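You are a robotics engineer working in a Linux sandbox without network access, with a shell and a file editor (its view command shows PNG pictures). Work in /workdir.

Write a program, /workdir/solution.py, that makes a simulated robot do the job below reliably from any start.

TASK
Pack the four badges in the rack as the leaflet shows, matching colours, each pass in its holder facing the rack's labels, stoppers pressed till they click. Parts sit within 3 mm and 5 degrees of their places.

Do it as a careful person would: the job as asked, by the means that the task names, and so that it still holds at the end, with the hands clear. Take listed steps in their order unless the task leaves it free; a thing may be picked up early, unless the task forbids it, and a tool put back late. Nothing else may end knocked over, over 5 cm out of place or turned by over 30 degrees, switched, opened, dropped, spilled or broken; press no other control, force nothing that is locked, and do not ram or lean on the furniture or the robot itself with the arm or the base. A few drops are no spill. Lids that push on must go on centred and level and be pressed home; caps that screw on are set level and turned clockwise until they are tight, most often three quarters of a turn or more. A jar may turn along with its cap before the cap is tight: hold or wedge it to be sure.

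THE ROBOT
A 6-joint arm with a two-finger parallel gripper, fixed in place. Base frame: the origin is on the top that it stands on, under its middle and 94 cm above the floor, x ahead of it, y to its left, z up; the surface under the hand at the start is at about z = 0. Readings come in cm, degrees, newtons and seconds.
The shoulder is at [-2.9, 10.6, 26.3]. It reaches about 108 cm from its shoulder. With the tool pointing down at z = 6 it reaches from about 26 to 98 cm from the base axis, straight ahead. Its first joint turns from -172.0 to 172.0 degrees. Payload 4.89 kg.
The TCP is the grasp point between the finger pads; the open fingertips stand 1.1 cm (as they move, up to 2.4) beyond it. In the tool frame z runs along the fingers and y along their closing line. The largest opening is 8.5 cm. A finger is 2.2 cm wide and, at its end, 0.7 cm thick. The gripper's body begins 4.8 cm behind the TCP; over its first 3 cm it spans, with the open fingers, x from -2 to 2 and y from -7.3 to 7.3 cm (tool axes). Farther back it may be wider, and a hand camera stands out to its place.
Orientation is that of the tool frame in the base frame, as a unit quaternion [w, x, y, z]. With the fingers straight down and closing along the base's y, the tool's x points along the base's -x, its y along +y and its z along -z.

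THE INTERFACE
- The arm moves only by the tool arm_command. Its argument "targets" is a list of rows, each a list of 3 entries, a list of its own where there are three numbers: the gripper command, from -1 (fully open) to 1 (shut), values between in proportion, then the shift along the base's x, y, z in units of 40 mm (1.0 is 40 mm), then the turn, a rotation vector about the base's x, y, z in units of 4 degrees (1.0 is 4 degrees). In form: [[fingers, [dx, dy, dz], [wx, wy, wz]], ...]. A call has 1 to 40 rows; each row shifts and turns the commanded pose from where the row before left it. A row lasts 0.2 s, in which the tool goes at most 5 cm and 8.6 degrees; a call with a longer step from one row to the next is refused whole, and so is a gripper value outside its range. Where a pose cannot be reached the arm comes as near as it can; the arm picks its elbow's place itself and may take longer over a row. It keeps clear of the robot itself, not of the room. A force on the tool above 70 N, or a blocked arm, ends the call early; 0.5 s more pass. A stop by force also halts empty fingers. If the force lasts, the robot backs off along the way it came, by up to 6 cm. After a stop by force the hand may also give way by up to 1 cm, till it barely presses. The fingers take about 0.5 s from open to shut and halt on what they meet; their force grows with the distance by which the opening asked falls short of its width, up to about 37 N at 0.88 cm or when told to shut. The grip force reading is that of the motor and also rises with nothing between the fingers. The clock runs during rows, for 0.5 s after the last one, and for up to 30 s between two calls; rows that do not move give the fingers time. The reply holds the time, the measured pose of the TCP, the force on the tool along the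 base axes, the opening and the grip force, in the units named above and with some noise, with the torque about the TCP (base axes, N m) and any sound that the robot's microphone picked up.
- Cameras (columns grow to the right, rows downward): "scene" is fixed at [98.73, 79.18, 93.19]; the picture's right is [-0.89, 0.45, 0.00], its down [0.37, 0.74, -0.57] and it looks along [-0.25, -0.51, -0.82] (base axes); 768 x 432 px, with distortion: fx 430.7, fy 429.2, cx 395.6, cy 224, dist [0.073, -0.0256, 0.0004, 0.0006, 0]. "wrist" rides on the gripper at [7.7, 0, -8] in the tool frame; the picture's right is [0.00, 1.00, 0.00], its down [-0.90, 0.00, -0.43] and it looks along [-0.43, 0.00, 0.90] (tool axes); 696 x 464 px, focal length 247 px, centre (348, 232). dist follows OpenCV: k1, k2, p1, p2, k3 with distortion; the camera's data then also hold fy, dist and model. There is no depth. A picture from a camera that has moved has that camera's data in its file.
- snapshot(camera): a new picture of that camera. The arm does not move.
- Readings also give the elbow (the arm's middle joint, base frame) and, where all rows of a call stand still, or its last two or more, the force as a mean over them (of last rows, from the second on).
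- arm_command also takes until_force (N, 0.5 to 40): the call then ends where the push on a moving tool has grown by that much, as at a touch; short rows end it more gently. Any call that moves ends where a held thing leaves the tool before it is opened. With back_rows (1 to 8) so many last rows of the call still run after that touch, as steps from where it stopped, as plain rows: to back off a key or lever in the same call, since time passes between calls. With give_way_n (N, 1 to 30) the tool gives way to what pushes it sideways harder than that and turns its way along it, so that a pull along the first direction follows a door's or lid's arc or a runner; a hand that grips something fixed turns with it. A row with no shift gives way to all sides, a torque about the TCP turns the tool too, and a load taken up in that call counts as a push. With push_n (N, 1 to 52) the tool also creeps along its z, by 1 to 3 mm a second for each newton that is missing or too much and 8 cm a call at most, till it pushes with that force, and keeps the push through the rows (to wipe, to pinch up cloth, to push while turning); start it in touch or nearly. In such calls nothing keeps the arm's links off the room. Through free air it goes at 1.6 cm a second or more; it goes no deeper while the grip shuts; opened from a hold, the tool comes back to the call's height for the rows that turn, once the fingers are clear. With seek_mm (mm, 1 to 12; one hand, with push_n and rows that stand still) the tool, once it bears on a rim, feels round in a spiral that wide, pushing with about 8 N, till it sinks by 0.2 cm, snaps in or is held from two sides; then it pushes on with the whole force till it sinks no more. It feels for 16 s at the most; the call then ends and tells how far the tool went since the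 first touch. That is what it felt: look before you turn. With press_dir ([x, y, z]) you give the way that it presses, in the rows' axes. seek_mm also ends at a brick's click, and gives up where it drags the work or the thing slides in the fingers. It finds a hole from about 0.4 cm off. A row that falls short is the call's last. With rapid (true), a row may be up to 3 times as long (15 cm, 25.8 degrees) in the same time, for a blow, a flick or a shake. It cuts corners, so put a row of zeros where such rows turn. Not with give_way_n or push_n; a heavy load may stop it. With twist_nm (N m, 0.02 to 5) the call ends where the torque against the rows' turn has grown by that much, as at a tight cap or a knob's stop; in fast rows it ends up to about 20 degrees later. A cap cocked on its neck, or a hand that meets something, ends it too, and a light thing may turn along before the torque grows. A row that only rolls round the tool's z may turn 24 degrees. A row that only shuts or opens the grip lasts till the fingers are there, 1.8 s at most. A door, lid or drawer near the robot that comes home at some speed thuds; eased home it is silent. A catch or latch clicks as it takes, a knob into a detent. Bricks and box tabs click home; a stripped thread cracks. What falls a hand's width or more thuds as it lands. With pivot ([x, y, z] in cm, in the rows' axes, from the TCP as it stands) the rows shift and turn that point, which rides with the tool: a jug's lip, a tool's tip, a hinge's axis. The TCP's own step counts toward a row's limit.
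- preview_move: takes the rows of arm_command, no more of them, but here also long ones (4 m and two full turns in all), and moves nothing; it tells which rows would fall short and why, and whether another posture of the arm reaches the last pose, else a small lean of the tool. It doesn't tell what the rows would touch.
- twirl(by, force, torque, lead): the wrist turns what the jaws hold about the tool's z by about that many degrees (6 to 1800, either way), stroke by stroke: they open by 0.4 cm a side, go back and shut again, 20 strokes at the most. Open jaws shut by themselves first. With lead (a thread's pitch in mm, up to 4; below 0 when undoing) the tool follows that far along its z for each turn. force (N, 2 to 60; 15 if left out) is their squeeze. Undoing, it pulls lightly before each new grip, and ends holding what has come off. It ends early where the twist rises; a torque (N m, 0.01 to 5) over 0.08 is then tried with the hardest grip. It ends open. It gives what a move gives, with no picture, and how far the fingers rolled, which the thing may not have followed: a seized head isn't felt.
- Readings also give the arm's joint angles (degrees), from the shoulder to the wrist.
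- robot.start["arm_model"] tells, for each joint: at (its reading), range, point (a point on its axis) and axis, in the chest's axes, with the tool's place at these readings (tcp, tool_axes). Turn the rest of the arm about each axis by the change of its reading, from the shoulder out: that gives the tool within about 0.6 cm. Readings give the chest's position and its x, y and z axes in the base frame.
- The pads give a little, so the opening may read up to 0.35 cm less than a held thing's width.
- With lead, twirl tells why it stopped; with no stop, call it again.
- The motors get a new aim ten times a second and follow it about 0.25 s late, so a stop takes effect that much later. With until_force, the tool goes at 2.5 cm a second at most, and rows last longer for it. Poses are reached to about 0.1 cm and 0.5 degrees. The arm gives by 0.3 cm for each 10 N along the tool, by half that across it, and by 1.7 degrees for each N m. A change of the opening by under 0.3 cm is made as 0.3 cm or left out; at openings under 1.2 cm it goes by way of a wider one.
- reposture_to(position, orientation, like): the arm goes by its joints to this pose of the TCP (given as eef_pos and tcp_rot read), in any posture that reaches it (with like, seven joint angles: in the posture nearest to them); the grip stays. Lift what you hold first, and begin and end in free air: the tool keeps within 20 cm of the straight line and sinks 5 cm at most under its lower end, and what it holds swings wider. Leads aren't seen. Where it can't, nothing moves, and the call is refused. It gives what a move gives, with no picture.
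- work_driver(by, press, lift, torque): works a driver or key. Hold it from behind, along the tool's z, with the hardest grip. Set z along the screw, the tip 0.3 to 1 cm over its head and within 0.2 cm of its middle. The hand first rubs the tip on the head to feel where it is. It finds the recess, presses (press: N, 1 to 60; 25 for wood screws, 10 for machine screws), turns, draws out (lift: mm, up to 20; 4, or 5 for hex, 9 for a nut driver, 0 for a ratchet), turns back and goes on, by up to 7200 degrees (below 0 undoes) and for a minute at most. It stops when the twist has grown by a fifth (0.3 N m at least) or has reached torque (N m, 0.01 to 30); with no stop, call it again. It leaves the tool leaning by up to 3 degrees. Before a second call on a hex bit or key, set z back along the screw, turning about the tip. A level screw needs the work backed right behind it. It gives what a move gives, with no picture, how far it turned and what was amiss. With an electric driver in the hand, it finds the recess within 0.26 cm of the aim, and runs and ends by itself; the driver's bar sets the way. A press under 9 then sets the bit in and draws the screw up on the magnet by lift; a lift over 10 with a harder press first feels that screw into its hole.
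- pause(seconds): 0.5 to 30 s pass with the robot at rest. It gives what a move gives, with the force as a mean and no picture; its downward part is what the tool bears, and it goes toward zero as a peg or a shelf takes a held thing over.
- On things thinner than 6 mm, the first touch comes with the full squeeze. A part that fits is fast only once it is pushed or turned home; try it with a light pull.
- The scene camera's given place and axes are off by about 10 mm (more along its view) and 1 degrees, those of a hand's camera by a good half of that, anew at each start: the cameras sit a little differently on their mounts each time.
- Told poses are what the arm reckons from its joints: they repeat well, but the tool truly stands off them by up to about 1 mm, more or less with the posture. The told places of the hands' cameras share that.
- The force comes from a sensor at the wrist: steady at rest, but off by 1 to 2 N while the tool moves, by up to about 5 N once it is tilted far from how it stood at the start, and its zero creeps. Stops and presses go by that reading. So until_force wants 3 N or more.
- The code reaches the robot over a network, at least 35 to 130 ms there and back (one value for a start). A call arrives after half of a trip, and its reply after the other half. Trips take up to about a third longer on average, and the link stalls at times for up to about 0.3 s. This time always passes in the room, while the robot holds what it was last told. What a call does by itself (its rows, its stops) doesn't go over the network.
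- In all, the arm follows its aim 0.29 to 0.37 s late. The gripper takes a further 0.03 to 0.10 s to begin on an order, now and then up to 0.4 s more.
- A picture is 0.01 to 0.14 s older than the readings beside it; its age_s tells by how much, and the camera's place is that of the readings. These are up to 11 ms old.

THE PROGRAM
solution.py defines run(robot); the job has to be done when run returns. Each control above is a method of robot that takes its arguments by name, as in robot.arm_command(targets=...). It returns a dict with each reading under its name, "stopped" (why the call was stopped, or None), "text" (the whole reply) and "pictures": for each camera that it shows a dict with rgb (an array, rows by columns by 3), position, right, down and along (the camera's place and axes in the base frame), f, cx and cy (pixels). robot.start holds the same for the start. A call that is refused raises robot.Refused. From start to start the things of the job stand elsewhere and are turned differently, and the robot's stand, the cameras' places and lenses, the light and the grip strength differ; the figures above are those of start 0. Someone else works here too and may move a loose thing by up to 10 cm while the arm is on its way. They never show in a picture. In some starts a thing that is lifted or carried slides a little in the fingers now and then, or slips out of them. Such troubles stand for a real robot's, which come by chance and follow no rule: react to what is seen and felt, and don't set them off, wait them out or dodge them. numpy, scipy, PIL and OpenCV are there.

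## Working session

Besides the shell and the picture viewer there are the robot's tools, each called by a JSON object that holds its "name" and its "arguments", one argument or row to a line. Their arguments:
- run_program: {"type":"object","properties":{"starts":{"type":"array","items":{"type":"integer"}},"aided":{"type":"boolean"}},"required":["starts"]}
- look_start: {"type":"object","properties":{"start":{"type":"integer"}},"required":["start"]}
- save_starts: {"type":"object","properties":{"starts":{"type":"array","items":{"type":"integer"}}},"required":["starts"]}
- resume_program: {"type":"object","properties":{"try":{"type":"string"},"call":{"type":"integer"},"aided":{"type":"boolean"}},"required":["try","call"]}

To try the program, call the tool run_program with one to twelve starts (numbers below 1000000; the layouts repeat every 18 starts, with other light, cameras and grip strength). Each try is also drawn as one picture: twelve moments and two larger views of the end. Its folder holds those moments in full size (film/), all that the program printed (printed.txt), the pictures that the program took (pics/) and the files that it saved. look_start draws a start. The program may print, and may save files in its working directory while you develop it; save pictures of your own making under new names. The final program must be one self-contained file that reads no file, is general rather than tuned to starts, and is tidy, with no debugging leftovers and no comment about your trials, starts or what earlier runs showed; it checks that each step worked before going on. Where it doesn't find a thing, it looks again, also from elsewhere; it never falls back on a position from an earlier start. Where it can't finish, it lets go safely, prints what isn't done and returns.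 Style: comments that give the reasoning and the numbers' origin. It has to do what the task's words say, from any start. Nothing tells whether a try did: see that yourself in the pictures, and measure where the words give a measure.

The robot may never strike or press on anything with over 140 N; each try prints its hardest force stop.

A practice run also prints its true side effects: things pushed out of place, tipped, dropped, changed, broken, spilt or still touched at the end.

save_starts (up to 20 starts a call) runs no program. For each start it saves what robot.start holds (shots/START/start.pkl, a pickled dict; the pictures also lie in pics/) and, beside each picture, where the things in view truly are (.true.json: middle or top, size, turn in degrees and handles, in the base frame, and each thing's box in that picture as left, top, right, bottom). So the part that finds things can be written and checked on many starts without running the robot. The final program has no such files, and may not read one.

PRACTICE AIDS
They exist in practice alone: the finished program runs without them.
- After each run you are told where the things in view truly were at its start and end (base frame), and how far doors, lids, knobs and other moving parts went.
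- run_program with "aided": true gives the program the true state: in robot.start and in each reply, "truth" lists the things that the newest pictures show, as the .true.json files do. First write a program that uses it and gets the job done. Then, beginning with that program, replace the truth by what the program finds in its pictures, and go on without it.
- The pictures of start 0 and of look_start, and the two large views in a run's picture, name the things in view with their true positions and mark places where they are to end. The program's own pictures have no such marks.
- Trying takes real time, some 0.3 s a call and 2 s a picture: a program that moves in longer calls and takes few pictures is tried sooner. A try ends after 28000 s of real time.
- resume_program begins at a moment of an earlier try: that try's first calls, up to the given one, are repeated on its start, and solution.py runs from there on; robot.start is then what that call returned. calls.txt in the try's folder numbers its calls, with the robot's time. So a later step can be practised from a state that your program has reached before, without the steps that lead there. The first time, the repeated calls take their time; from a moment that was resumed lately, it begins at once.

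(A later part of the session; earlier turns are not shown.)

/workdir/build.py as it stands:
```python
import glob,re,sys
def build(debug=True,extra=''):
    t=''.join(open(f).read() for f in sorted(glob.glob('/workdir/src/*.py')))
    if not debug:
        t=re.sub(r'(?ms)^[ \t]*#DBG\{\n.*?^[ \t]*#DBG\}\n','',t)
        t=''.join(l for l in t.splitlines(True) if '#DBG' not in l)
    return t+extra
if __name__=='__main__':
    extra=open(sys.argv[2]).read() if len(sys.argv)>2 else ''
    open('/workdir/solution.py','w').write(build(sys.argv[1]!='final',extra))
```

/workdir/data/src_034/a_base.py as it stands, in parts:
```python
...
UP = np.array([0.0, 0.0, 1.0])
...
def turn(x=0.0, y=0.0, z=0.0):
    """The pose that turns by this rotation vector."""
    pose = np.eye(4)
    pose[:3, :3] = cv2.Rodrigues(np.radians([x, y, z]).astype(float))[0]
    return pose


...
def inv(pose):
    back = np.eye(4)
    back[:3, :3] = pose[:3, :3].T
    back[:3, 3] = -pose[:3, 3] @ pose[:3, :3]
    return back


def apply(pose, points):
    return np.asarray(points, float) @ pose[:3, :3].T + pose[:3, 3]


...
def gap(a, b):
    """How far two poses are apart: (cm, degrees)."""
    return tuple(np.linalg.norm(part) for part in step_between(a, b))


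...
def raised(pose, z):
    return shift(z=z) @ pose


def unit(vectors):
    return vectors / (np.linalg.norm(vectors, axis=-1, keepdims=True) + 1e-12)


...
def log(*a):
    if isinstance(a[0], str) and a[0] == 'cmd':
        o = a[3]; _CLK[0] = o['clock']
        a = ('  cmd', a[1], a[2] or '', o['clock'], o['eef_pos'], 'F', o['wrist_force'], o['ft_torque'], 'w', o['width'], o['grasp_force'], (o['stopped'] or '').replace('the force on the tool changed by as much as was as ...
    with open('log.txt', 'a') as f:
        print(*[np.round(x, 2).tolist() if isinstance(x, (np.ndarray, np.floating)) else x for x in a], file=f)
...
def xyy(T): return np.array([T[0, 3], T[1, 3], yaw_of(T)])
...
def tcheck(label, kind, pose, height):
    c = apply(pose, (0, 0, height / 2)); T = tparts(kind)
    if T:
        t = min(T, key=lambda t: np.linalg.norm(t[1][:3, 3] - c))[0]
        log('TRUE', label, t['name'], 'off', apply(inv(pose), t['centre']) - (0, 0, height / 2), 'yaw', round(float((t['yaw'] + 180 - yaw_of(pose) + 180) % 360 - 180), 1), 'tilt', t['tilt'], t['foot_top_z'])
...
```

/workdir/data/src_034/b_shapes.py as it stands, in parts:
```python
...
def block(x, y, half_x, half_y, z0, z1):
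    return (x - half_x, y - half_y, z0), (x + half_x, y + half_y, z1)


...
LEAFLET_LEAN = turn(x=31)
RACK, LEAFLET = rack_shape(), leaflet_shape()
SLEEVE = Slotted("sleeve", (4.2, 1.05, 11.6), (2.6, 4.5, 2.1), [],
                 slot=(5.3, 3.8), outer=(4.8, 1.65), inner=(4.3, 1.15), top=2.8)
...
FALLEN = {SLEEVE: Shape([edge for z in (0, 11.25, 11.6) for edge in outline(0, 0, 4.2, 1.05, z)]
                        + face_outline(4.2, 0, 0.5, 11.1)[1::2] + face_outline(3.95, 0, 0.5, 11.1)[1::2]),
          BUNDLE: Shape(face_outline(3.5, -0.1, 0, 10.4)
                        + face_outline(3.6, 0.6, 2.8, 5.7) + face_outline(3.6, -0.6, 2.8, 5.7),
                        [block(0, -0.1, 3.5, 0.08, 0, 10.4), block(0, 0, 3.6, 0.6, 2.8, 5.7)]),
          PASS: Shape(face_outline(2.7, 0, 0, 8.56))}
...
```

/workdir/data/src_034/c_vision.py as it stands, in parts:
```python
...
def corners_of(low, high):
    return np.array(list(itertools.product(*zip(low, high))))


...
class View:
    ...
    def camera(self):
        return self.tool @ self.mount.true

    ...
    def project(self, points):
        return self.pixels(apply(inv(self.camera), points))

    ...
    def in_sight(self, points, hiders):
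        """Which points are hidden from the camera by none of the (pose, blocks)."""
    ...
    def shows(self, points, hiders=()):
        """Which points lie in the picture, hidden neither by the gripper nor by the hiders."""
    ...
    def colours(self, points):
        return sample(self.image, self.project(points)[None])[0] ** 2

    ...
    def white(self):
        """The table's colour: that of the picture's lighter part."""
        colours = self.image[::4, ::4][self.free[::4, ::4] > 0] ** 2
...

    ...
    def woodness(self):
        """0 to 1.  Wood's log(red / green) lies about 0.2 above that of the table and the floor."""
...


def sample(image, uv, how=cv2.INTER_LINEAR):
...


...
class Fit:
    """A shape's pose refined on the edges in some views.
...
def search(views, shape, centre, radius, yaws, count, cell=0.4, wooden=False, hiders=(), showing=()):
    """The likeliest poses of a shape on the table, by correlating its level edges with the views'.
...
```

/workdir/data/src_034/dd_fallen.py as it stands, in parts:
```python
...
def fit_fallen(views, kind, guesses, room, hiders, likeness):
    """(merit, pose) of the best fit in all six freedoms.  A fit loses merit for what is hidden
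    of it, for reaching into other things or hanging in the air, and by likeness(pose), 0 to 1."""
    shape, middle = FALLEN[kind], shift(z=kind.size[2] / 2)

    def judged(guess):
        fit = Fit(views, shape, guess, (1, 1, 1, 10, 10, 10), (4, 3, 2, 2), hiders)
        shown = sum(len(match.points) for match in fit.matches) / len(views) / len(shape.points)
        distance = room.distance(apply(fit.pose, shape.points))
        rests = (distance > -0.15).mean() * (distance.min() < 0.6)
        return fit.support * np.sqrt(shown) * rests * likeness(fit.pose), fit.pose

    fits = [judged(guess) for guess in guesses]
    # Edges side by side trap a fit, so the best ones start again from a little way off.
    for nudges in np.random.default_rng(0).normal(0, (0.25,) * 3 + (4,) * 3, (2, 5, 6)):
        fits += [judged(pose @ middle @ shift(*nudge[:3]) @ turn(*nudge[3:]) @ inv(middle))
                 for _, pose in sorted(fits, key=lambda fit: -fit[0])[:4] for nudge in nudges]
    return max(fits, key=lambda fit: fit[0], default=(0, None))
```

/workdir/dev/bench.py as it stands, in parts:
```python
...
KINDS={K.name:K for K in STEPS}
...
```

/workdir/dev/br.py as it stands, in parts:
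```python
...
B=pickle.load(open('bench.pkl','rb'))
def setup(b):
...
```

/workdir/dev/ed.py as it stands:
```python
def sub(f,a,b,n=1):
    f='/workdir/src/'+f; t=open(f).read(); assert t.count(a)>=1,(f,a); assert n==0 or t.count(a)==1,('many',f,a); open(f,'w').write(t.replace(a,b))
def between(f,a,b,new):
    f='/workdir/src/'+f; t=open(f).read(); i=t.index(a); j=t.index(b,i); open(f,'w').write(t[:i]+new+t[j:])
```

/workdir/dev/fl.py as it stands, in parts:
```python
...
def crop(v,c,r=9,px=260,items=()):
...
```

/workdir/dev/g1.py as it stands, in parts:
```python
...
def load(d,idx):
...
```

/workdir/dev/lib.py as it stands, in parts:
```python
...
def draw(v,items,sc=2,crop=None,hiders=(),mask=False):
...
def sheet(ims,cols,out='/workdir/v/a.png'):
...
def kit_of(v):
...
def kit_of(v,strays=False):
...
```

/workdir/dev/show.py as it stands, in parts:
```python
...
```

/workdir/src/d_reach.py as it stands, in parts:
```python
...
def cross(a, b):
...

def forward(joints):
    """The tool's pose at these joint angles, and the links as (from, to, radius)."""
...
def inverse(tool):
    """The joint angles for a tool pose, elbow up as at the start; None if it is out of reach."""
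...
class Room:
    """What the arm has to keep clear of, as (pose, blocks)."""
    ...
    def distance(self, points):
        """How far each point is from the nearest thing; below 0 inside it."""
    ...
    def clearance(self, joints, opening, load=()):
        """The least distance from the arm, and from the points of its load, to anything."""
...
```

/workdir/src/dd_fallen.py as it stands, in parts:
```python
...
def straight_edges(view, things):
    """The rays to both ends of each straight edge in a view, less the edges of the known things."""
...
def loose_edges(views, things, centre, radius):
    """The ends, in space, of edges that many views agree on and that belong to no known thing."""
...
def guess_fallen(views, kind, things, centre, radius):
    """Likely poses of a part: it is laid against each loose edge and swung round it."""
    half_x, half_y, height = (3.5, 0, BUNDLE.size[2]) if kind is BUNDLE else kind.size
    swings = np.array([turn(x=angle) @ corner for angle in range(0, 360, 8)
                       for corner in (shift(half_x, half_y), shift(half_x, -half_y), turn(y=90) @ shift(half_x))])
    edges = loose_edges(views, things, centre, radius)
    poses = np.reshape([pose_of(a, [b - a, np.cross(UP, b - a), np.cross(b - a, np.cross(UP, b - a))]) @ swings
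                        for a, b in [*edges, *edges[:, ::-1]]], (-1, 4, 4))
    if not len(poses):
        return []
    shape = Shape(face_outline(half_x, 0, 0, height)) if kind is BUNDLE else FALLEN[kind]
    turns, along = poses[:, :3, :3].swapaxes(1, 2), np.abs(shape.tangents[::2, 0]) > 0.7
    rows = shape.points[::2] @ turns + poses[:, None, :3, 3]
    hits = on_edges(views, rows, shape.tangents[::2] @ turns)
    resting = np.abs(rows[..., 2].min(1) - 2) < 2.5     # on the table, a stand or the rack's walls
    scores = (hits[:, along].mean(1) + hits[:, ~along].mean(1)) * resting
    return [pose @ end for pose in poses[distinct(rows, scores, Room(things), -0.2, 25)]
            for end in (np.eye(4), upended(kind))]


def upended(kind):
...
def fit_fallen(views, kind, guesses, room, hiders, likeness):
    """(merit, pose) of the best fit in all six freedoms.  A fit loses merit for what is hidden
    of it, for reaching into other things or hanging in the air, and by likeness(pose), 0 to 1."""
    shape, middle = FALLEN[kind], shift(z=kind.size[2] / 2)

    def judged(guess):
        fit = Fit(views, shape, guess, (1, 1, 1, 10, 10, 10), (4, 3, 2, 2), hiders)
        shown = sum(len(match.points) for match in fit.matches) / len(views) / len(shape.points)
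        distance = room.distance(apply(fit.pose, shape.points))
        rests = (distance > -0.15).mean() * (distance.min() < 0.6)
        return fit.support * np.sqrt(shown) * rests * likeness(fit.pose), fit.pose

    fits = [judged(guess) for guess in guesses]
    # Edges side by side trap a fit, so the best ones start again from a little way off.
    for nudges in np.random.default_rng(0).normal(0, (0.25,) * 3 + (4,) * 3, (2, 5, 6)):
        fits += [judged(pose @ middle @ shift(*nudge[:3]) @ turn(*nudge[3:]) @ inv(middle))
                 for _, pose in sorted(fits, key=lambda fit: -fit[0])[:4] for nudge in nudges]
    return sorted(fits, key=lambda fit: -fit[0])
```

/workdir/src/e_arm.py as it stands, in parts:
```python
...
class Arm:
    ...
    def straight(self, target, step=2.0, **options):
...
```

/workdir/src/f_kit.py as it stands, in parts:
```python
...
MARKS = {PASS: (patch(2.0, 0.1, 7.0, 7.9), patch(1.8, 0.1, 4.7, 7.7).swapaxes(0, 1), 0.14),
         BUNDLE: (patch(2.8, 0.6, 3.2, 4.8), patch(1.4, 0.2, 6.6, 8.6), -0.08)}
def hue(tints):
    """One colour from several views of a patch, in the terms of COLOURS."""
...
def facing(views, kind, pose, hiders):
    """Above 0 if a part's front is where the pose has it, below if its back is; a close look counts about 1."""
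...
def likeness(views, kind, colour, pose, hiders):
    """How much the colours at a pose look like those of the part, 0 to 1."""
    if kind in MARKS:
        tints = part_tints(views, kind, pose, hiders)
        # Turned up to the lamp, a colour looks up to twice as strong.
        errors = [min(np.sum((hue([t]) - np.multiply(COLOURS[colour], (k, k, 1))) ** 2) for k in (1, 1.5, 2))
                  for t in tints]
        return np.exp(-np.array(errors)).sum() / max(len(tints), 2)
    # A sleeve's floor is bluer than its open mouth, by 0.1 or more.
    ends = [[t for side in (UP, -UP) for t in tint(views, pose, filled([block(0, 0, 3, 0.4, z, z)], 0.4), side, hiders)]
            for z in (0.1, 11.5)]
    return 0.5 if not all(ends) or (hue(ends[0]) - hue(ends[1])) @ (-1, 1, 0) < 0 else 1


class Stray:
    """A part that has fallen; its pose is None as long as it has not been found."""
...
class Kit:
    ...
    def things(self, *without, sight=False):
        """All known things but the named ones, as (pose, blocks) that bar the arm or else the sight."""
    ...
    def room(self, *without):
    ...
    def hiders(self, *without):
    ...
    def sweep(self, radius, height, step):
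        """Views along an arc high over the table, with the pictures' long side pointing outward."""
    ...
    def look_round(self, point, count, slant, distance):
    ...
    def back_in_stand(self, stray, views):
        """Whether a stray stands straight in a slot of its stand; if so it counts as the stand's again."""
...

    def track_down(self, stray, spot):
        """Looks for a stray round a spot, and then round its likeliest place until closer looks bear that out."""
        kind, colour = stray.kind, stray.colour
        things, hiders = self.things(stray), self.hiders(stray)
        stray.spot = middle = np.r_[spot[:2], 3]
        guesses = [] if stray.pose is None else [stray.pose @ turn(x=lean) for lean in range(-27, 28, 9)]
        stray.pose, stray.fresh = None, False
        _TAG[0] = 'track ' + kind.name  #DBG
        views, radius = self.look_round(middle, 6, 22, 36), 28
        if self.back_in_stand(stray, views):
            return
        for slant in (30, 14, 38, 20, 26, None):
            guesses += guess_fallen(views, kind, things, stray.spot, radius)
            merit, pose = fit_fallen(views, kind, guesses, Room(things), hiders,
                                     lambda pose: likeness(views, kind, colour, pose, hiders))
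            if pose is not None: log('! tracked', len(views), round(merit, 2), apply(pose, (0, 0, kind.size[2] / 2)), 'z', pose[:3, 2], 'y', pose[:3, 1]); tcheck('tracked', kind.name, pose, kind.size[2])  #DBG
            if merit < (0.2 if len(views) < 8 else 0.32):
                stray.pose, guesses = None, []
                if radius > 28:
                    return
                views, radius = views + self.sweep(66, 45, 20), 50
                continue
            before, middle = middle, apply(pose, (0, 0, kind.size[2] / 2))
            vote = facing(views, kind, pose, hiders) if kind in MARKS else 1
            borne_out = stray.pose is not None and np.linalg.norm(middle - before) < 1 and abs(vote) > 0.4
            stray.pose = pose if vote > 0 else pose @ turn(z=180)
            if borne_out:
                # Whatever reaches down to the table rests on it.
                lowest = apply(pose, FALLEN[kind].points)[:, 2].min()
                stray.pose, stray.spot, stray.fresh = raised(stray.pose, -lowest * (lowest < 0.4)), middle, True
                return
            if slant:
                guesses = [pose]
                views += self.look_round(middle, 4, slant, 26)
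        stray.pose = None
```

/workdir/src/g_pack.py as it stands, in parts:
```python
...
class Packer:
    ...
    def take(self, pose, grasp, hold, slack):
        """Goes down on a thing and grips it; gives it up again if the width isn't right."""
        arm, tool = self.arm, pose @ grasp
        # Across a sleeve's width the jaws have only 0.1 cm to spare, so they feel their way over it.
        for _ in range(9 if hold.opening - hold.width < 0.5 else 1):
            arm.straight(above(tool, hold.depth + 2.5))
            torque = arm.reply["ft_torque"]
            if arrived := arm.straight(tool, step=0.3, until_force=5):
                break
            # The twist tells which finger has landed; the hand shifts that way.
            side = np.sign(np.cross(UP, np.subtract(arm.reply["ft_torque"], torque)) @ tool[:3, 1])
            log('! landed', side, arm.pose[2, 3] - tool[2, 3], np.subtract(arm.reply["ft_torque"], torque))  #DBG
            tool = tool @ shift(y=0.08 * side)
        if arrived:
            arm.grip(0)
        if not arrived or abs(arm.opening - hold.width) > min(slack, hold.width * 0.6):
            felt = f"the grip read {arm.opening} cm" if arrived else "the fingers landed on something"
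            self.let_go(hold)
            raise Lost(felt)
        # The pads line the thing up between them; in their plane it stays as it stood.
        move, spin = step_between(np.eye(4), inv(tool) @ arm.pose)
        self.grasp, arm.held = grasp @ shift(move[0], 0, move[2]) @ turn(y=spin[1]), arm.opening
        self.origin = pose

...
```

```bash
cd /workdir/dev; cat > bm.py <<'E'
from br import *
RAW=pickle.load(open('raw.pkl','rb'))
def blue(V,pose,hiders):
    P=apply(pose,FALLEN[SLEEVE].points); out=[]
    for v in V:
        if not hasattr(v,'bl'):
            b=2*np.log(v.image[...,2]/v.image[...,0]); b=cv2.GaussianBlur(b,(0,0),0.8); v.bl=cv2.dilate(b,np.ones((3,3)))-np.log(v.white[2]/v.white[0])
            v.ridge=cv2.dilate(b-cv2.morphologyEx(b,cv2.MORPH_OPEN,np.ones((9,9))),np.ones((3,3)))
        s=v.shows(P,hiders)
        if s.any(): out.append(np.c_[sample(v.bl,v.project(P[s])[None])[0],sample(v.ridge,v.project(P[s])[None])[0]])
    return np.median(np.vstack(out),0) if out else np.zeros(2)
def feat(i):
    cv2.setNumThreads(1); b=B[i]; V,K,kit=setup(b); kit.strays.append(Stray(K,None)); things,hiders=kit.things(),kit.hiders(); room=Room(things); out=[]
    for pose,sup,shown,_ in RAW[i]:
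        P=apply(pose,FALLEN[K].points); d=room.distance(P); e=np.linalg.norm(apply(pose,(0,0,K.size[2]/2))-b['t']['centre'])
        out.append(dict(e=e,sup=sup,shown=shown,inside=(d>-0.15).mean(),clear=((d>0.2)|(np.abs(P[:,2])<0.3)).mean(),dmin=d.min(),like=likeness(V,K,b['colour'],pose,hiders),blue=blue(V,pose,hiders) if K is SLEEVE else None,zz=pose[2,2],pose=pose))
    return out
if __name__=='__main__':
    with mp.Pool(2) as P: F=P.map(feat,range(len(B)),1)
    pickle.dump(F,open('feat.pkl','wb'))
    for i,f in enumerate(F):
        if B[i]['kind']=='sleeve':
            m=lambda o:o['sup']*o['shown']**.5*o['inside']*(o['dmin']<0.6)
            g=[o for o in f if o['e']<0.7]; w=[o for o in f if o['e']>3]
            print(i,*[f"{m(o):.2f} c{o['clear']:.2f} {o['blue']}" for o in ([max(g,key=m)] if g else [])],'|',*[f"{m(o):.2f} c{o['clear']:.2f} {o['blue']}" for o in sorted(w,key=m)[-1:]])
E
time python bm.py
```

```text
0 0.55 c0.79 [0.   0.12] | 0.30 c0.94 [-0.07  0.03]
8 0.48 c0.78 [0.   0.07] | 0.29 c0.82 [-0.52  0.06]
10 0.55 c0.78 [0.02 0.14] | 0.33 c0.86 [-0.05  0.08]
12 0.58 c1.00 [0.06 0.06] | 0.33 c0.87 [-0.59  0.1 ]
13 0.55 c0.78 [0.03 0.11] | 0.28 c0.85 [-0.32  0.08]
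15 0.60 c1.00 [0.08 0.05] | 0.21 c1.00 [0.05 0.03]
16 0.56 c1.00 [0.09 0.06] | 0.34 c0.96 [0.01 0.03]
17 0.51 c1.00 [0.06 0.04] | 0.33 c0.93 [0.03 0.03]
18 0.64 c1.00 [0.06 0.04] | 0.31 c0.75 [0.1  0.03]
19 0.56 c1.00 [0.08 0.08] | 0.20 c0.99 [-0.08  0.07]
20 0.49 c1.00 [0.02 0.03] | 0.37 c0.90 [0.02 0.03]
21 0.66 c0.75 [0.04 0.09] | 0.20 c0.61 [-0.09  0.06]
22 0.52 c0.82 [0.05 0.21] | 0.38 c0.90 [-0.06  0.14]
23 0.42 c0.78 [-0.03  0.1 ] | 0.30 c0.63 [-0.1   0.04]
24 | 0.24 c0.69 [-0.35  0.03]
25 0.70 c1.00 [0.05 0.11] | 0.19 c0.75 [-0.01  0.01]
26 0.55 c1.00 [0.05 0.02] | 0.32 c0.95 [0.1  0.01]
27 0.42 c0.92 [0.12 0.06] | 0.26 c0.77 [-0.08  0.02]
28 0.56 c0.68 [-0.05  0.12] | 0.25 c0.67 [-0.1   0.03]
29 0.63 c0.80 [-0.06  0.13] | 0.35 c0.95 [0.05 0.02]
30 0.62 c1.00 [0.05 0.03] | 0.34 c0.81 [0.   0.02]
31 0.66 c1.00 [0.07 0.05] | 0.18 c1.00 [-0.04  0.01]
32 0.51 c1.00 [0.1 0.1] | 0.31 c0.79 [-0.24  0.09]
33 0.57 c1.00 [0.11 0.07] | 0.12 c0.59 [-0.02  0.02]
34 0.23 c1.00 [0.08 0.05] | 0.28 c0.74 [-0.19  0.04]
35 0.64 c1.00 [0.12 0.07] | 0.24 c1.00 [-0.4   0.02]
38 0.45 c0.95 [0.12 0.05] | 0.25 c0.99 [-0.1   0.03]
40 0.41 c0.99 [0.11 0.05] | 0.24 c0.57 [-0.53  0.08]
43 0.62 c1.00 [0.1  0.08] | 0.29 c0.87 [-0.59  0.16]
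real	1m34.200s
user	2m59.532s
sys	0m1.145s
```

```bash
cd /workdir/dev; cat > bm2.py <<'E'
from br import *
F=pickle.load(open('feat.pkl','rb'))
def f2(i):
    if B[i]['kind']!='sleeve': return F[i]
    V,K,kit=setup(B[i]); hiders=kit.hiders()
    for o in F[i]:
        P=apply(o['pose'],FALLEN[K].points); S=[np.log(v.colours(P)/v.white)[v.shows(P,hiders)] for v in V]; S=np.vstack(S)@(-1,0,1)
        o['b2']=np.percentile(S,[50,75]) if len(S) else np.zeros(2)
    return F[i]
if 'b2' not in F[0][0]:
    with mp.Pool(2) as P: F=P.map(f2,range(len(B)),1)
    pickle.dump(F,open('feat.pkl','wb'))
base=lambda o:o['sup']*o['shown']**.5*(o['dmin']<0.6)
like=lambda o,f:o['like'] if o['blue'] is None else (1 if o['like']==1 else 0.8)*f(o)
for name,m in dict(old=lambda o:base(o)*o['inside']*o['like'],
   clear=lambda o:base(o)*o['clear']*like(o,lambda o:1),
   blue=lambda o:base(o)*o['clear']*like(o,lambda o:np.clip(1.2+4*o['blue'][0],0.3,1)),
   b75=lambda o:base(o)*o['clear']*like(o,lambda o:np.clip(1.1+4*o['b2'][1],0.3,1)),
   b75i=lambda o:base(o)*o['inside']*like(o,lambda o:np.clip(1.1+4*o['b2'][1],0.3,1)),
   b75both=lambda o:base(o)*(o['inside']+o['clear'])/2*like(o,lambda o:np.clip(1.1+4*o['b2'][1],0.3,1))).items():
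    R=[(i,max([m(o) for o in f if o['e']<0.7],default=0),max([m(o) for o in f if o['e']>=1.5],default=0)) for i,f in enumerate(F)]
    print(name,'mean log ratio',np.mean([np.log(min(g/b,2)) for i,g,b in R if g>0]).round(2),[f"{i}{B[i]['kind'][0]}:{g*100:.0f}/{b*100:.0f}" for i,g,b in R if g<1.35*b or g<0.3])
E
python bm2.py
```

```text
old mean log ratio 0.49 ['22s:44/38', '24s:0/33', '27s:21/19', '31s:60/46', '34s:23/28', '41b:28/15', '42p:0/47', '45p:25/52', '46b:24/15', '47p:37/29', '48b:23/19']
clear mean log ratio 0.48 ['0s:44/33', '8s:41/35', '22s:41/35', '24s:0/29', '31s:60/46', '34s:23/24', '41b:26/14', '42p:0/35', '45p:13/52', '46b:24/13', '47p:27/29', '48b:23/18']
blue mean log ratio 0.5 ['8s:41/35', '22s:41/34', '24s:0/18', '31s:60/46', '34s:23/20', '41b:26/14', '42p:0/35', '45p:13/52', '46b:24/13', '47p:27/29', '48b:23/18']
b75 mean log ratio 0.49 ['0s:44/33', '8s:41/35', '22s:41/35', '24s:0/23', '31s:60/46', '34s:23/22', '41b:26/14', '42p:0/35', '45p:13/52', '46b:24/13', '47p:27/29', '48b:23/18']
b75i mean log ratio 0.51 ['22s:44/38', '24s:0/25', '31s:60/46', '34s:23/27', '41b:28/15', '42p:0/47', '45p:25/52', '46b:24/15', '47p:37/29', '48b:23/19']
b75both mean log ratio 0.5 ['8s:45/35', '22s:43/36', '24s:0/24', '31s:60/46', '34s:23/24', '41b:27/15', '42p:0/41', '45p:19/52', '46b:24/14', '47p:32/29', '48b:23/19']
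```

```bash
cd /workdir/dev; cat > g4.py <<'E'
from br import *
i=int(sys.argv[1]); b=B[i]; V,K,kit=setup(b); things=kit.things(); E=loose_edges(V,things,b['spot'],28); ims=[]
near=[e for e in E if np.linalg.norm(e.mean(0)-b['t']['centre'])<8]; print(len(E),len(near)); print(np.array(near).reshape(-1,6)[:12])
for v in V[:6]:
    c=b['t']['centre']; im=crop(v,c,11,340); uv=v.project(np.array([c],float))[0]; R=11*v.f/apply(inv(v.camera),c)[2]; s=340/(2*R)
    for r in straight_edges(v,things):
        q=(v.project(v.camera[:3,3]+30*r)-uv)*s+170; cv2.line(im,*[tuple(map(int,p)) for p in q],(255,0,255),1)
    ims.append(im)
sheet(ims,3)
E
python g4.py 24; grep -B8 -A3 "! landed" ../runs/035_start2/log.txt | cut -c1-200
```

```text
40 3
[[ 64.69 -18.65  11.9   65.13 -15.25  12.12]
 [ 65.19 -15.2   12.28  65.29 -12.5   12.02]
 [ 59.03 -20.32   2.19  59.4  -17.19   2.97]]
  cmd 42  560.1 [90.85, 12.84, 8.24] F [-0.6, -0.3, -0.6] [0.07, -0.12, -0.02] w 2.28 0.0  
  cmd 42  561.2 [90.84, 12.78, 8.21] F [-0.6, -0.5, -0.6] [0.1, -0.1, -0.02] w 2.28 0.1  
      lag [-0.04, -0.01, -0.0] [0.13, 0.19, -0.15]
look 71 hover [90.81, 12.77, 8.22]
check [-0.02, -0.01, 0.08] 0.89 0.89
  cmd 2  564.0 [90.86, 12.81, 7.72] F [-0.3, -0.3, -0.2] [0.06, -0.05, -0.01] w 2.28 0.0  
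      lag [-0.02, 0.04, 0.01] [0.12, 0.19, -0.23]
  cmd 14 {'until_force': 5} 567.6 [90.96, 12.76, 4.0] F [-0.4, -0.3, -1.0] [0.04, 0.0, 0.0] w 2.28 0.0 stopped in row 14: touch 
! landed 1.0 0.08 [-0.02, 0.05, 0.01]
  cmd 2  568.9 [90.96, 12.76, 4.0] F [-0.2, -0.1, -0.8] [0.03, -0.05, -0.01] w 1.56 0.1  
      lag [0.08, -0.01, 0.0] [0.12, 0.19, -0.23]
  cmd 4  570.5 [90.97, 12.75, 8.32] F [-0.3, -0.4, -0.5] [0.08, -0.06, -0.04] w 1.56 0.0  
```

View /workdir/v/a.png

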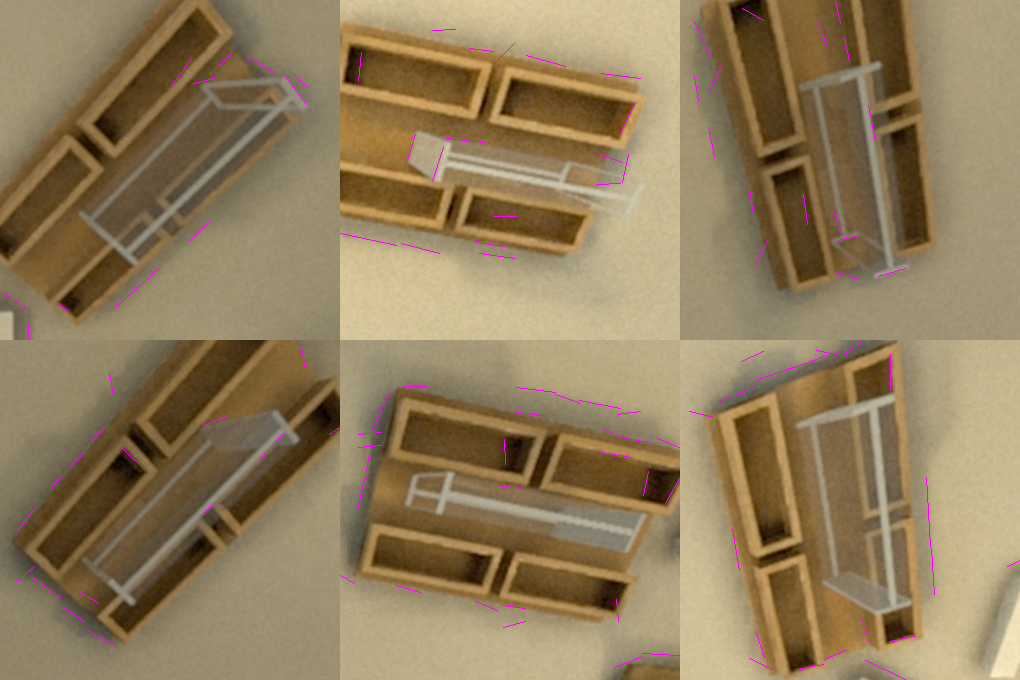

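```bash
cd /workdir/dev; grep -B5 "fingers landed" ../runs/032_start32/log.txt | grep "until_force" | cut -c1-200; grep -B12 "fingers landed" ../runs/032_start32/log.txt | grep "==\|TRUE" | cut -c1-200; cat > bc2.py <<'E'
from br import *
import lib
mode=sys.argv[1]
def se(view, things):
    grey = np.uint8(np.clip(view.image.mean(2) * 15, 0, 255))
    lines = cv2.createLineSegmentDetector(quant=0.7).detect(grey)[0].reshape(-1, 2, 2)
    lines = lines[(np.linalg.norm(lines[:, 0] - lines[:, 1], axis=1) > 12) & sample(view.free, lines).all(1)]
    if mode=='wood':
        way=unit(lines[:,1]-lines[:,0]); n=np.c_[-way[:,1],way[:,0]]; w=sample(view.woodness(),np.stack([lines.mean(1)+2*n,lines.mean(1)-2*n],1)); one=np.abs(w[:,0]-w[:,1])>0.4
    rays = np.dstack([(lines - view.centre) / view.f, np.ones((len(lines), 2))]) @ view.camera[:3, :3].T
    keep=np.ones(len(rays),bool); normal=unit(np.cross(rays[:, 0], rays[:, 1])); eye=view.camera[:3,3]
    for pose, blocks in things:
        inside = ~view.in_sight(eye + 150 * rays.mean(1), [(pose, np.add(blocks, [[-0.5], [0.5]]))])
        parallel = np.abs(normal @ pose[:3, :3]).min(1) < 0.04
        if mode=='wood': parallel&=~one
        if mode=='edge' and len(blocks)>4: parallel&=((np.abs(unit(apply(pose,[corners_of(*b) for b in blocks])-eye)@normal.T)<0.008).sum(1)>1).any(0)
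        keep&=~(inside&parallel)
    return rays[keep]
lib.straight_edges=se
def raw(i):
    cv2.setNumThreads(1); b=B[i]; V,K,kit=setup(b); kit.strays.append(Stray(K,None)); things,hiders=kit.things(),kit.hiders()
    G=guess_fallen(V,K,things,b['spot'],28); cen=lambda p:np.linalg.norm(apply(p,(0,0,K.size[2]/2))-b['t']['centre'])
    F=[Fit(V,FALLEN[K],g,(1,1,1,10,10,10),(4,3,2,2),hiders) for g in G if cen(g)<2.5]
    return max([f.support for f in F if cen(f.pose)<0.7],default=0)
RAW=pickle.load(open('raw.pkl','rb'))
with mp.Pool(2) as P: R=P.map(raw,range(len(B)),1)
for i,r in enumerate(R):
    K=KINDS[B[i]['kind']]; a=max([o[1] for o in RAW[i] if not o[3] and np.linalg.norm(apply(o[0],(0,0,K.size[2]/2))-B[i]['t']['centre'])<0.7],default=0)
    if abs(a-r)>0.12: print(mode,i,B[i]['kind'],round(a,2),round(r,2))
E
time python bc2.py wood; time python bc2.py edge
```

```text
wood 24 sleeve 0 0.67
wood 34 sleeve 0.23 0
wood 47 pass 0.67 0
edge 24 sleeve 0 0.67
edge 47 pass 0.67 0
real	2m18.700s
user	4m9.913s
sys	0m11.197s

real	2m17.955s
user	4m13.743s
sys	0m10.300s
```

```bash
cd /workdir/dev; python - <<'E'
from ed import *
sub('dd_fallen.py','''    for pose, blocks in things:
        inside = ~view.in_sight(view.camera[:3, 3] + 150 * rays.mean(1), [(pose, np.add(blocks, [[-0.5], [0.5]]))])
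        parallel = np.abs(unit(np.cross(rays[:, 0], rays[:, 1])) @ pose[:3, :3]).min(1) < 0.04
        rays = rays[~(inside & parallel)]
''','''    eye = view.camera[:3, 3]
    for pose, blocks in things:
        normal = unit(np.cross(rays[:, 0], rays[:, 1]))
        known = ~view.in_sight(eye + 150 * rays.mean(1), [(pose, np.add(blocks, [[-0.5], [0.5]]))])
        known &= np.abs(normal @ pose[:3, :3]).min(1) < 0.04
        if len(blocks) > 4:             # the rack and the stands are modelled edge for edge
            corners = unit(apply(pose, [corners_of(*b) for b in blocks]) - eye)
            known &= ((np.abs(corners @ normal.T) < 0.008).sum(1) > 1).any(0)
        rays = rays[~known]
''')
sub('dd_fallen.py','    return sorted(fits, key=lambda fit: -fit[0])','    return max(fits, key=lambda fit: fit[0], default=(0, None))')
sub('dd_fallen.py','''    """Likely poses of a part: it is laid against each loose edge and swung round it."""
''','''    """Likely poses of a part: it is laid against each loose edge and swung round it."""
''')
sub('f_kit.py','return 0.5 if not all(ends) or (hue(ends[0]) - hue(ends[1])) @ (-1, 1, 0) < 0 else 1','return 0.8 if not all(ends) or (hue(ends[0]) - hue(ends[1])) @ (-1, 1, 0) < 0 else 1')
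t=open('../src/f_kit.py').read(); t=t[:t.index('    def track_down')]+'''    def track_down(self, stray, spot):
        """Looks for a stray round a spot, and then round its likeliest place until closer looks bear that out."""
        def credit(pose):
            as_expected = expected is not None and gap(pose, expected)[0] < 1.5
            return likeness(views, kind, stray.colour, pose, hiders) * (1.5 if as_expected else 1)

        def best(guesses, centre, radius):
            guesses = guesses + guess_fallen(views, kind, things, centre, radius)
            if kind is SLEEVE:          # upright on the table, it is too faint to show single edges
                guesses += [pose for _, pose in search(views, FALLEN[kind], centre, radius, range(0, 180, 5), 20, 0.35)
                            if Room(things).distance(apply(pose, FALLEN[kind].points + UP)).min() > 0][:5]
            merit, pose = fit_fallen(views, kind, guesses, Room(things), hiders, credit)  #DBG
            if pose is not None: log('! tracked', len(views), round(merit, 2), apply(pose, (0, 0, kind.size[2] / 2)), 'z', pose[:3, 2], 'y', pose[:3, 1]); tcheck('tracked', kind.name, pose, kind.size[2])  #DBG
            return merit, pose  #DBG
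            return fit_fallen(views, kind, guesses, Room(things), hiders, credit)

        kind, expected, things, hiders = stray.kind, stray.pose, self.things(stray), self.hiders(stray)
        stray.spot, stray.pose, stray.fresh = np.r_[spot[:2], 3], None, False
        _TAG[0] = 'track ' + kind.name  #DBG
        views = self.look_round(stray.spot, 6, 22, 36)
        if self.back_in_stand(stray, views):
            return
        # True fits score 0.25 to 0.75, and false ones up to 0.38.
        merit, pose = best([] if expected is None else [expected @ turn(x=a) for a in range(-27, 28, 9)], stray.spot, 28)
        if merit < 0.38:
            views += self.sweep(66, 45, 20)
            merit, pose = best([] if pose is None else [pose], stray.spot, 50)
        for slant in (30, 14, 38):
            if merit < 0.15:
                break
            stray.pose, before = pose, apply(pose, (0, 0, kind.size[2] / 2))
            views = views[-7:] + self.look_round(before, 4, slant, 26)
            merit, pose = best([pose, pose @ upended(kind)], before, 12)
            middle = apply(pose, (0, 0, kind.size[2] / 2))
            vote = facing(views, kind, pose, hiders) if kind in MARKS else 1
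            if merit > 0.2 and np.linalg.norm(middle - before) < 1 and abs(vote) > 0.4:
                # Whatever reaches down to the table rests on it.
                lowest = apply(pose, FALLEN[kind].points)[:, 2].min()
                stray.pose = raised(pose, -lowest * (lowest < 0.4)) @ turn(z=0 if vote > 0 else 180)
                stray.spot, stray.fresh = middle, True
                return
        stray.pose = None
'''
open('../src/f_kit.py','w').write(t)
sub('g_pack.py','            if arrived := arm.straight(tool, step=0.3, until_force=5):','            if arrived := arm.straight(tool, step=0.3, until_force=5) or gap(arm.pose, tool)[0] < 0.2:')
E
grep -n "landed" ../runs/03[12]*/log.txt ../runs/03[12]*/printed.txt | cut -c1-120
```

```text
../runs/032_start32/log.txt:818:! setback the fingers landed on something
../runs/032_start32/log.txt:841:! setback the fingers landed on something
../runs/032_start32/log.txt:865:! setback the fingers landed on something
../runs/032_start32/printed.txt:1:Setback: the fingers landed on something
../runs/032_start32/printed.txt:2:Setback: the fingers landed on something
../runs/032_start32/printed.txt:3:Setback: the fingers landed on something
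```

```bash
cd /workdir; sed -n '798,818p;835,841p;866,890p' runs/032_start32/log.txt | grep -v "lag\|stopper?" | cut -c1-170
```

```text
look 77 hover [74.81, 0.52, 7.79]
stopper check [0.05, 0.25, -0.29] 0.95
TRUE to take sleeve stopper off [-0.06, 0.07, 0.05] yaw -0.3 tilt 0 [0.0, 1.7]
  cmd 2  765.6 [74.73, 0.23, 7.43] F [0.4, -0.3, -0.1] [0.05, 0.07, 0.01] w 3.96 0.0  
  cmd 14 {'until_force': 5} 767.6 [75.2, 0.61, 8.82] F [0.9, -0.7, -0.4] [0.11, 0.12, 0.01] w 3.96 0.1 stopped in row 3: the arm was blocked (forearm on something outside
  cmd 2  768.8 [75.21, 0.6, 8.84] F [0.7, -0.9, -0.6] [0.13, 0.08, 0.01] w 3.96 0.0  
  cmd 3  770.2 [75.18, 0.61, 12.75] F [0.8, -0.4, -0.3] [0.07, 0.12, 0.01] w 3.96 0.1  
  cmd 11  773.3 [70.5, 8.79, 24.4] F [0.1, -0.6, -0.5] [0.08, 0.01, 0.0] w 3.96 0.0  
look 78 hover [70.5, 8.83, 24.47]
! setback the fingers landed on something
  cmd 10  787.6 [70.36, 8.62, 24.39] F [0.3, -0.5, -0.1] [0.07, 0.04, 0.0] w 3.96 0.2  
look 81 hover [70.35, 8.68, 24.43]
! setback the fingers landed on something
look 85 setback [70.38, 8.75, 24.4]
! truth []
== take stopper [74.35, 0.36, 140.41] pocket 2 lean 0.0
  cmd 2  804.2 [70.36, 8.71, 24.36] F [0.2, -0.8, 0.2] [0.1, 0.02, 0.0] w 3.96 0.1  
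  cmd 11  807.2 [74.52, 0.37, 7.39] F [0.4, -0.4, 0.2] [0.07, 0.06, 0.01] w 3.96 0.1  
look 86 hover [74.51, 0.42, 7.47]
stopper check [0.02, 0.08, -0.03] 0.95
TRUE to take sleeve stopper off [-0.08, 0.07, 0.05] yaw -0.4 tilt 0 [0.0, 1.7]
  cmd 2  808.9 [74.17, 0.34, 6.51] F [0.9, -0.1, 0.1] [0.02, 0.14, 0.0] w 3.96 0.0  
  cmd 13 {'until_force': 5} 812.3 [74.22, 0.29, 3.09] F [0.3, 0.1, 0.5] [-0.01, 0.05, 0.02] w 3.96 0.1  
  cmd 2  813.9 [74.22, 0.29, 3.09] F [0.3, -0.1, 0.6] [0.01, 0.06, 0.01] w 2.11 43.1  
look 87 gripped stopper [74.21, 0.35, 3.13]
TRUE gripped sleeve stopper off [-0.08, 0.02, 0.05] yaw -0.3 tilt 0 [0.0, 1.7]
  cmd 6  816.1 [74.19, 0.31, 9.12] F [0.5, -0.7, 0.0] [0.1, 0.08, 0.01] w 2.11 42.4  
  cmd 15  819.9 [63.49, 42.7, 27.89] F [0.4, -0.6, -0.1] [0.08, 0.06, -0.01] w 2.07 42.9  
look 88 over pocket [63.48, 42.74, 27.89]
check [0.02, 0.07, -0.03] 0.62 0.62
TRUE carried sleeve stopper off [-0.12, -0.01, -0.05] yaw 0.3 tilt 0 [24.8, 26.5]
```

```bash
cd /workdir; grep -h "blocked" runs/*/log.txt | sed 's/.*stopped in/stopped in/' | cut -c1-200 | sort | uniq -c; grep -l "blocked" runs/*/log.txt; grep "leaflet" runs/032_start32/log.txt; cd dev; python - <<'E'
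from g1 import *
V=load('032_start32',list(range(0,16))+[77,80,83,86]); v=V[-4]; kit=kit_of(v)
print(xyy(kit.leaflet),xyy(kit.rack))
for v in V[-4:]:
    q=inverse(v.tool); tool,links=forward(q); print(v.tag,q)
    for name,R in (('board',Room([(kit.leaflet@LEAFLET_LEAN,[block(0,-0.25,21.8,0.25,0,29.9)])])),):
        print([round(float((R.distance(np.linspace(a,b,30))-r).min()),1) for a,b,r in links], kit.room().clearance(q,4.0))
a,b,r=links[2]; P=np.linspace(a,b,30); k=R.distance(P).argmin(); print(k,P[k],apply(inv(kit.leaflet@LEAFLET_LEAN),P[k]))
sheet([draw(v,[(LEAFLET,kit.leaflet)],1) for v in (V[3],V[4],V[7],V[9])],2)
E
```

```text
      1 stopped in row 2: the arm was blocked (upper arm on something outside); the commanded pose is now the measured one 
      1 stopped in row 3: the arm was blocked (forearm on something outside); the commanded pose is now the measured one 
      1 stopped in row 4: the arm was blocked (forearm on something outside); the commanded pose is now the measured one 
      1 stopped in row 5: the arm was blocked (forearm on something outside); the commanded pose is now the measured one 
      1 stopped in row 6: the arm was blocked (upper arm on something outside); the commanded pose is now the measured one 
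runs/029_start3/log.txt
runs/032_start32/log.txt
leaflet [-1.94, 31.49, -170.56] [0.14, 0.17, 0.19, 0.16, 0.11, 0.5, 0.23, 0.12, 0.16, 0.13]
leaflet [2.1, -31.47, 9.37] [0.39, 0.22, 0.1, 0.12, 0.17, 0.16, 0.18, 0.16, 0.17, 0.2]
[ 46.64  15.19 -35.32] [ 67.21  39.03 -44.53]
hover [ -10.88   41.43   90.75  132.93   89.79 -151.81]
[4.3, 26.7, 5.2, 5.1, 11.6, 12.2] 3.8495448425998036
hover [ -10.89   41.36   90.89  132.66   90.01 -151.62]
[4.3, 26.8, 5.2, 5.1, 11.6, 12.1] 3.8446342208140054
hover [ -10.94   41.37   90.95  132.73   89.85 -151.2 ]
[4.3, 26.8, 5.1, 5.0, 11.6, 12.0] 3.799215119605397
hover [ -10.99   41.55   90.97  132.75   89.86 -151.35]
[4.2, 26.7, 5.0, 4.9, 11.4, 11.9] 3.614017462952194
28 [ 61.06 -10.69  32.52] [26.73  5.8  34.46]
```

View /workdir/v/a.png

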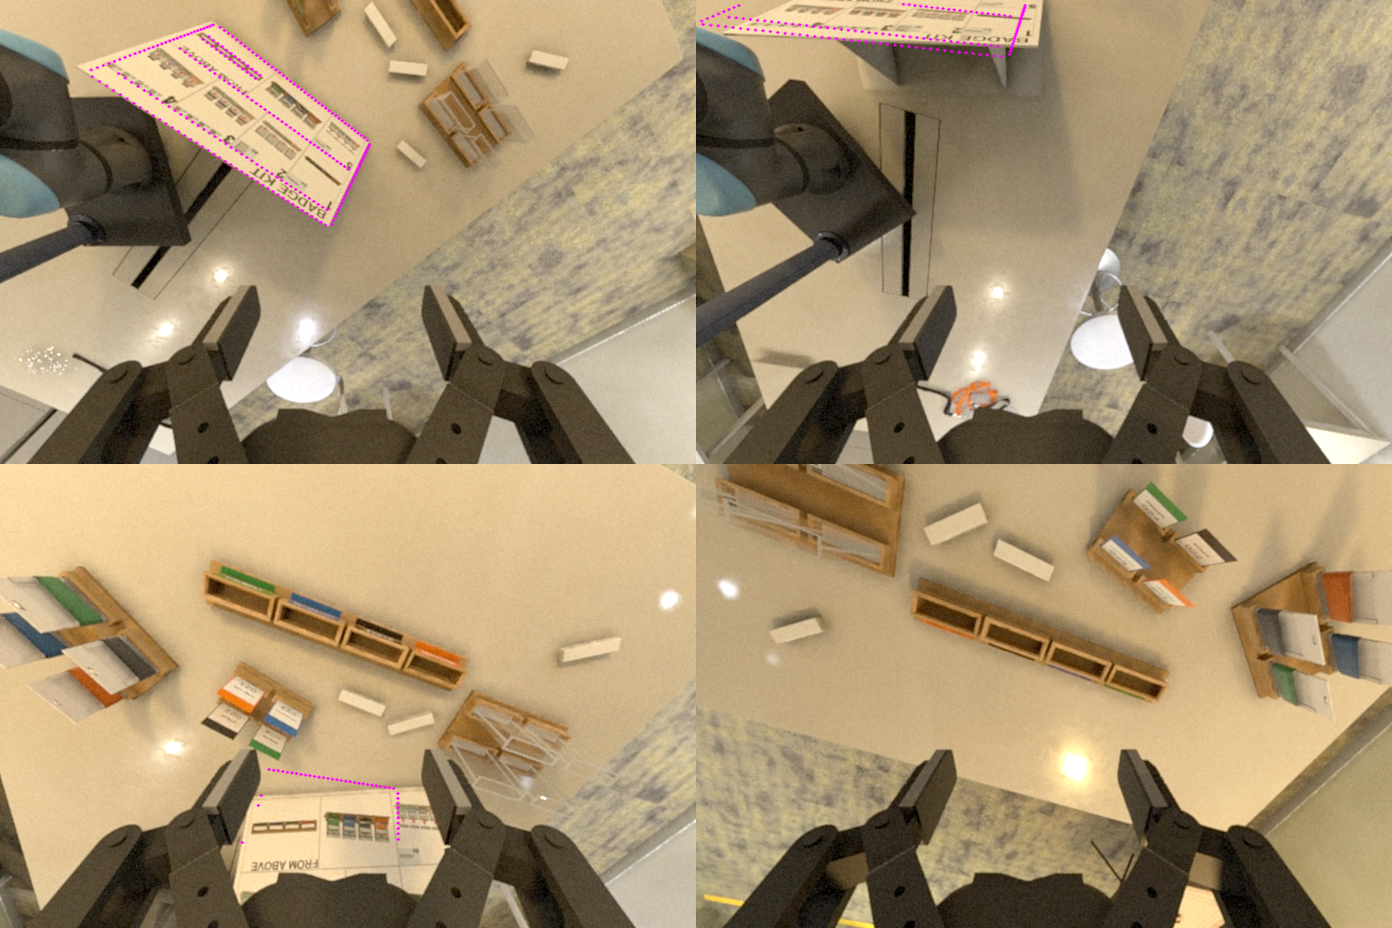

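```bash
cd /workdir; for f in runs/0{28,29,3}*/log.txt; do grep "^leaflet" $f | tail -1 | python -c "
import sys,re,ast
for l in sys.stdin:
    a,b=[ast.literal_eval(x) for x in re.findall(r'\[.*?\]',l)]; b=sorted(b); print('$f'.split('/')[1].replace('_start',':'),*[round(x,1) for x in a],b[-1],b[-2],end=' | ')"; done
```

```text
028:14 2.1 -31.4 9.4 0.49 0.32 | 028:3 -5.1 -31.8 1.8 0.56 0.32 | 028:5 -5.0 -33.0 1.6 0.53 0.38 | 028:9 5.7 -33.4 -6.3 0.58 0.45 | 031:20 2.7 -35.2 -0.7 0.59 0.52 | 031:23 -5.0 -33.0 0.8 0.53 0.37 | 031:26 -1.2 -34.9 0.3 0.49 0.36 | 031:27 4.8 -33.5 -4.9 0.47 0.34 | 031:29 -2.4 -34.8 -2.7 0.49 0.48 | 031:31 10.7 -32.7 -1.2 0.47 0.38 | 032:18 -9.7 -34.9 7.4 0.54 0.41 | 032:19 -0.2 -31.6 -0.5 0.44 0.25 | 032:22 2.7 -27.9 -0.7 0.61 0.29 | 032:24 -7.0 -33.3 1.6 0.46 0.33 | 032:28 9.5 -34.3 -2.1 0.56 0.24 | 032:30 -3.7 -35.0 3.1 0.39 0.31 | 032:32 2.1 -31.5 9.4 0.39 0.22 | 032:33 -5.8 -33.4 6.6 0.46 0.31 | 032:34 6.2 -34.6 -4.5 0.54 0.43 | 032:35 -11.3 -26.1 2.9 0.44 0.44 | 033:36 -9.6 -34.9 7.6 0.55 0.36 | 033:37 -0.2 -31.7 -0.7 0.48 0.41 | 033:39 -4.9 -31.8 1.5 0.48 0.24 | 033:40 3.0 -27.9 -0.8 0.55 0.51 | 033:42 -7.0 -33.4 1.3 0.4 0.31 | 033:47 -0.1 -35.7 -9.5 0.4 0.38 | 033:48 21.5 33.4 180.0 0.42 0.32 | 033:50 2.1 -31.4 9.5 0.51 0.32 | 034:0 -9.5 -35.4 9.6 0.4 0.25 | 034:1 -0.9 -31.8 -1.3 0.48 0.46 | 034:2 2.4 -35.3 -1.2 0.46 0.44 | 034:4 2.7 -27.8 -0.6 0.59 0.51 | 034:5 -5.0 -33.0 1.4 0.53 0.51 | 034:6 -7.0 -33.3 1.1 0.44 0.43 | 035:1 -0.9 -31.8 -1.3 0.49 0.47 | 035:10 9.5 -34.4 -2.2 0.52 0.25 | 035:2 2.3 -35.2 -1.3 0.46 0.43 | 035:7 5.2 -34.1 0.9 0.65 0.49 | 035:8 -1.4 -34.6 -0.3 0.45 0.22 | 
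```

```bash
cd /workdir/dev; cat > lf.py <<'E'
from g1 import *
def first(d):
    V=load(d,range(0,18)); st=next(v for v in V if v.tag.startswith(('study','hover'))); V=[v for v in V if v.tag in ('survey','high','low')]
    V[0].mount.true=st.saved; return V,kit_of(st)
if __name__=='__main__':
    V,kit=first(sys.argv[1]); c=apply(kit.leaflet@LEAFLET_LEAN,(0,0,15))
    V=sorted(V,key=lambda v:-v.shows(apply(kit.leaflet,LEAFLET.points)).mean())[:6]
    sheet([crop(v,c,30,460,[(LEAFLET,kit.leaflet)]) for v in V],3)
E
python lf.py 032_start32
```

```text
(no output)
```

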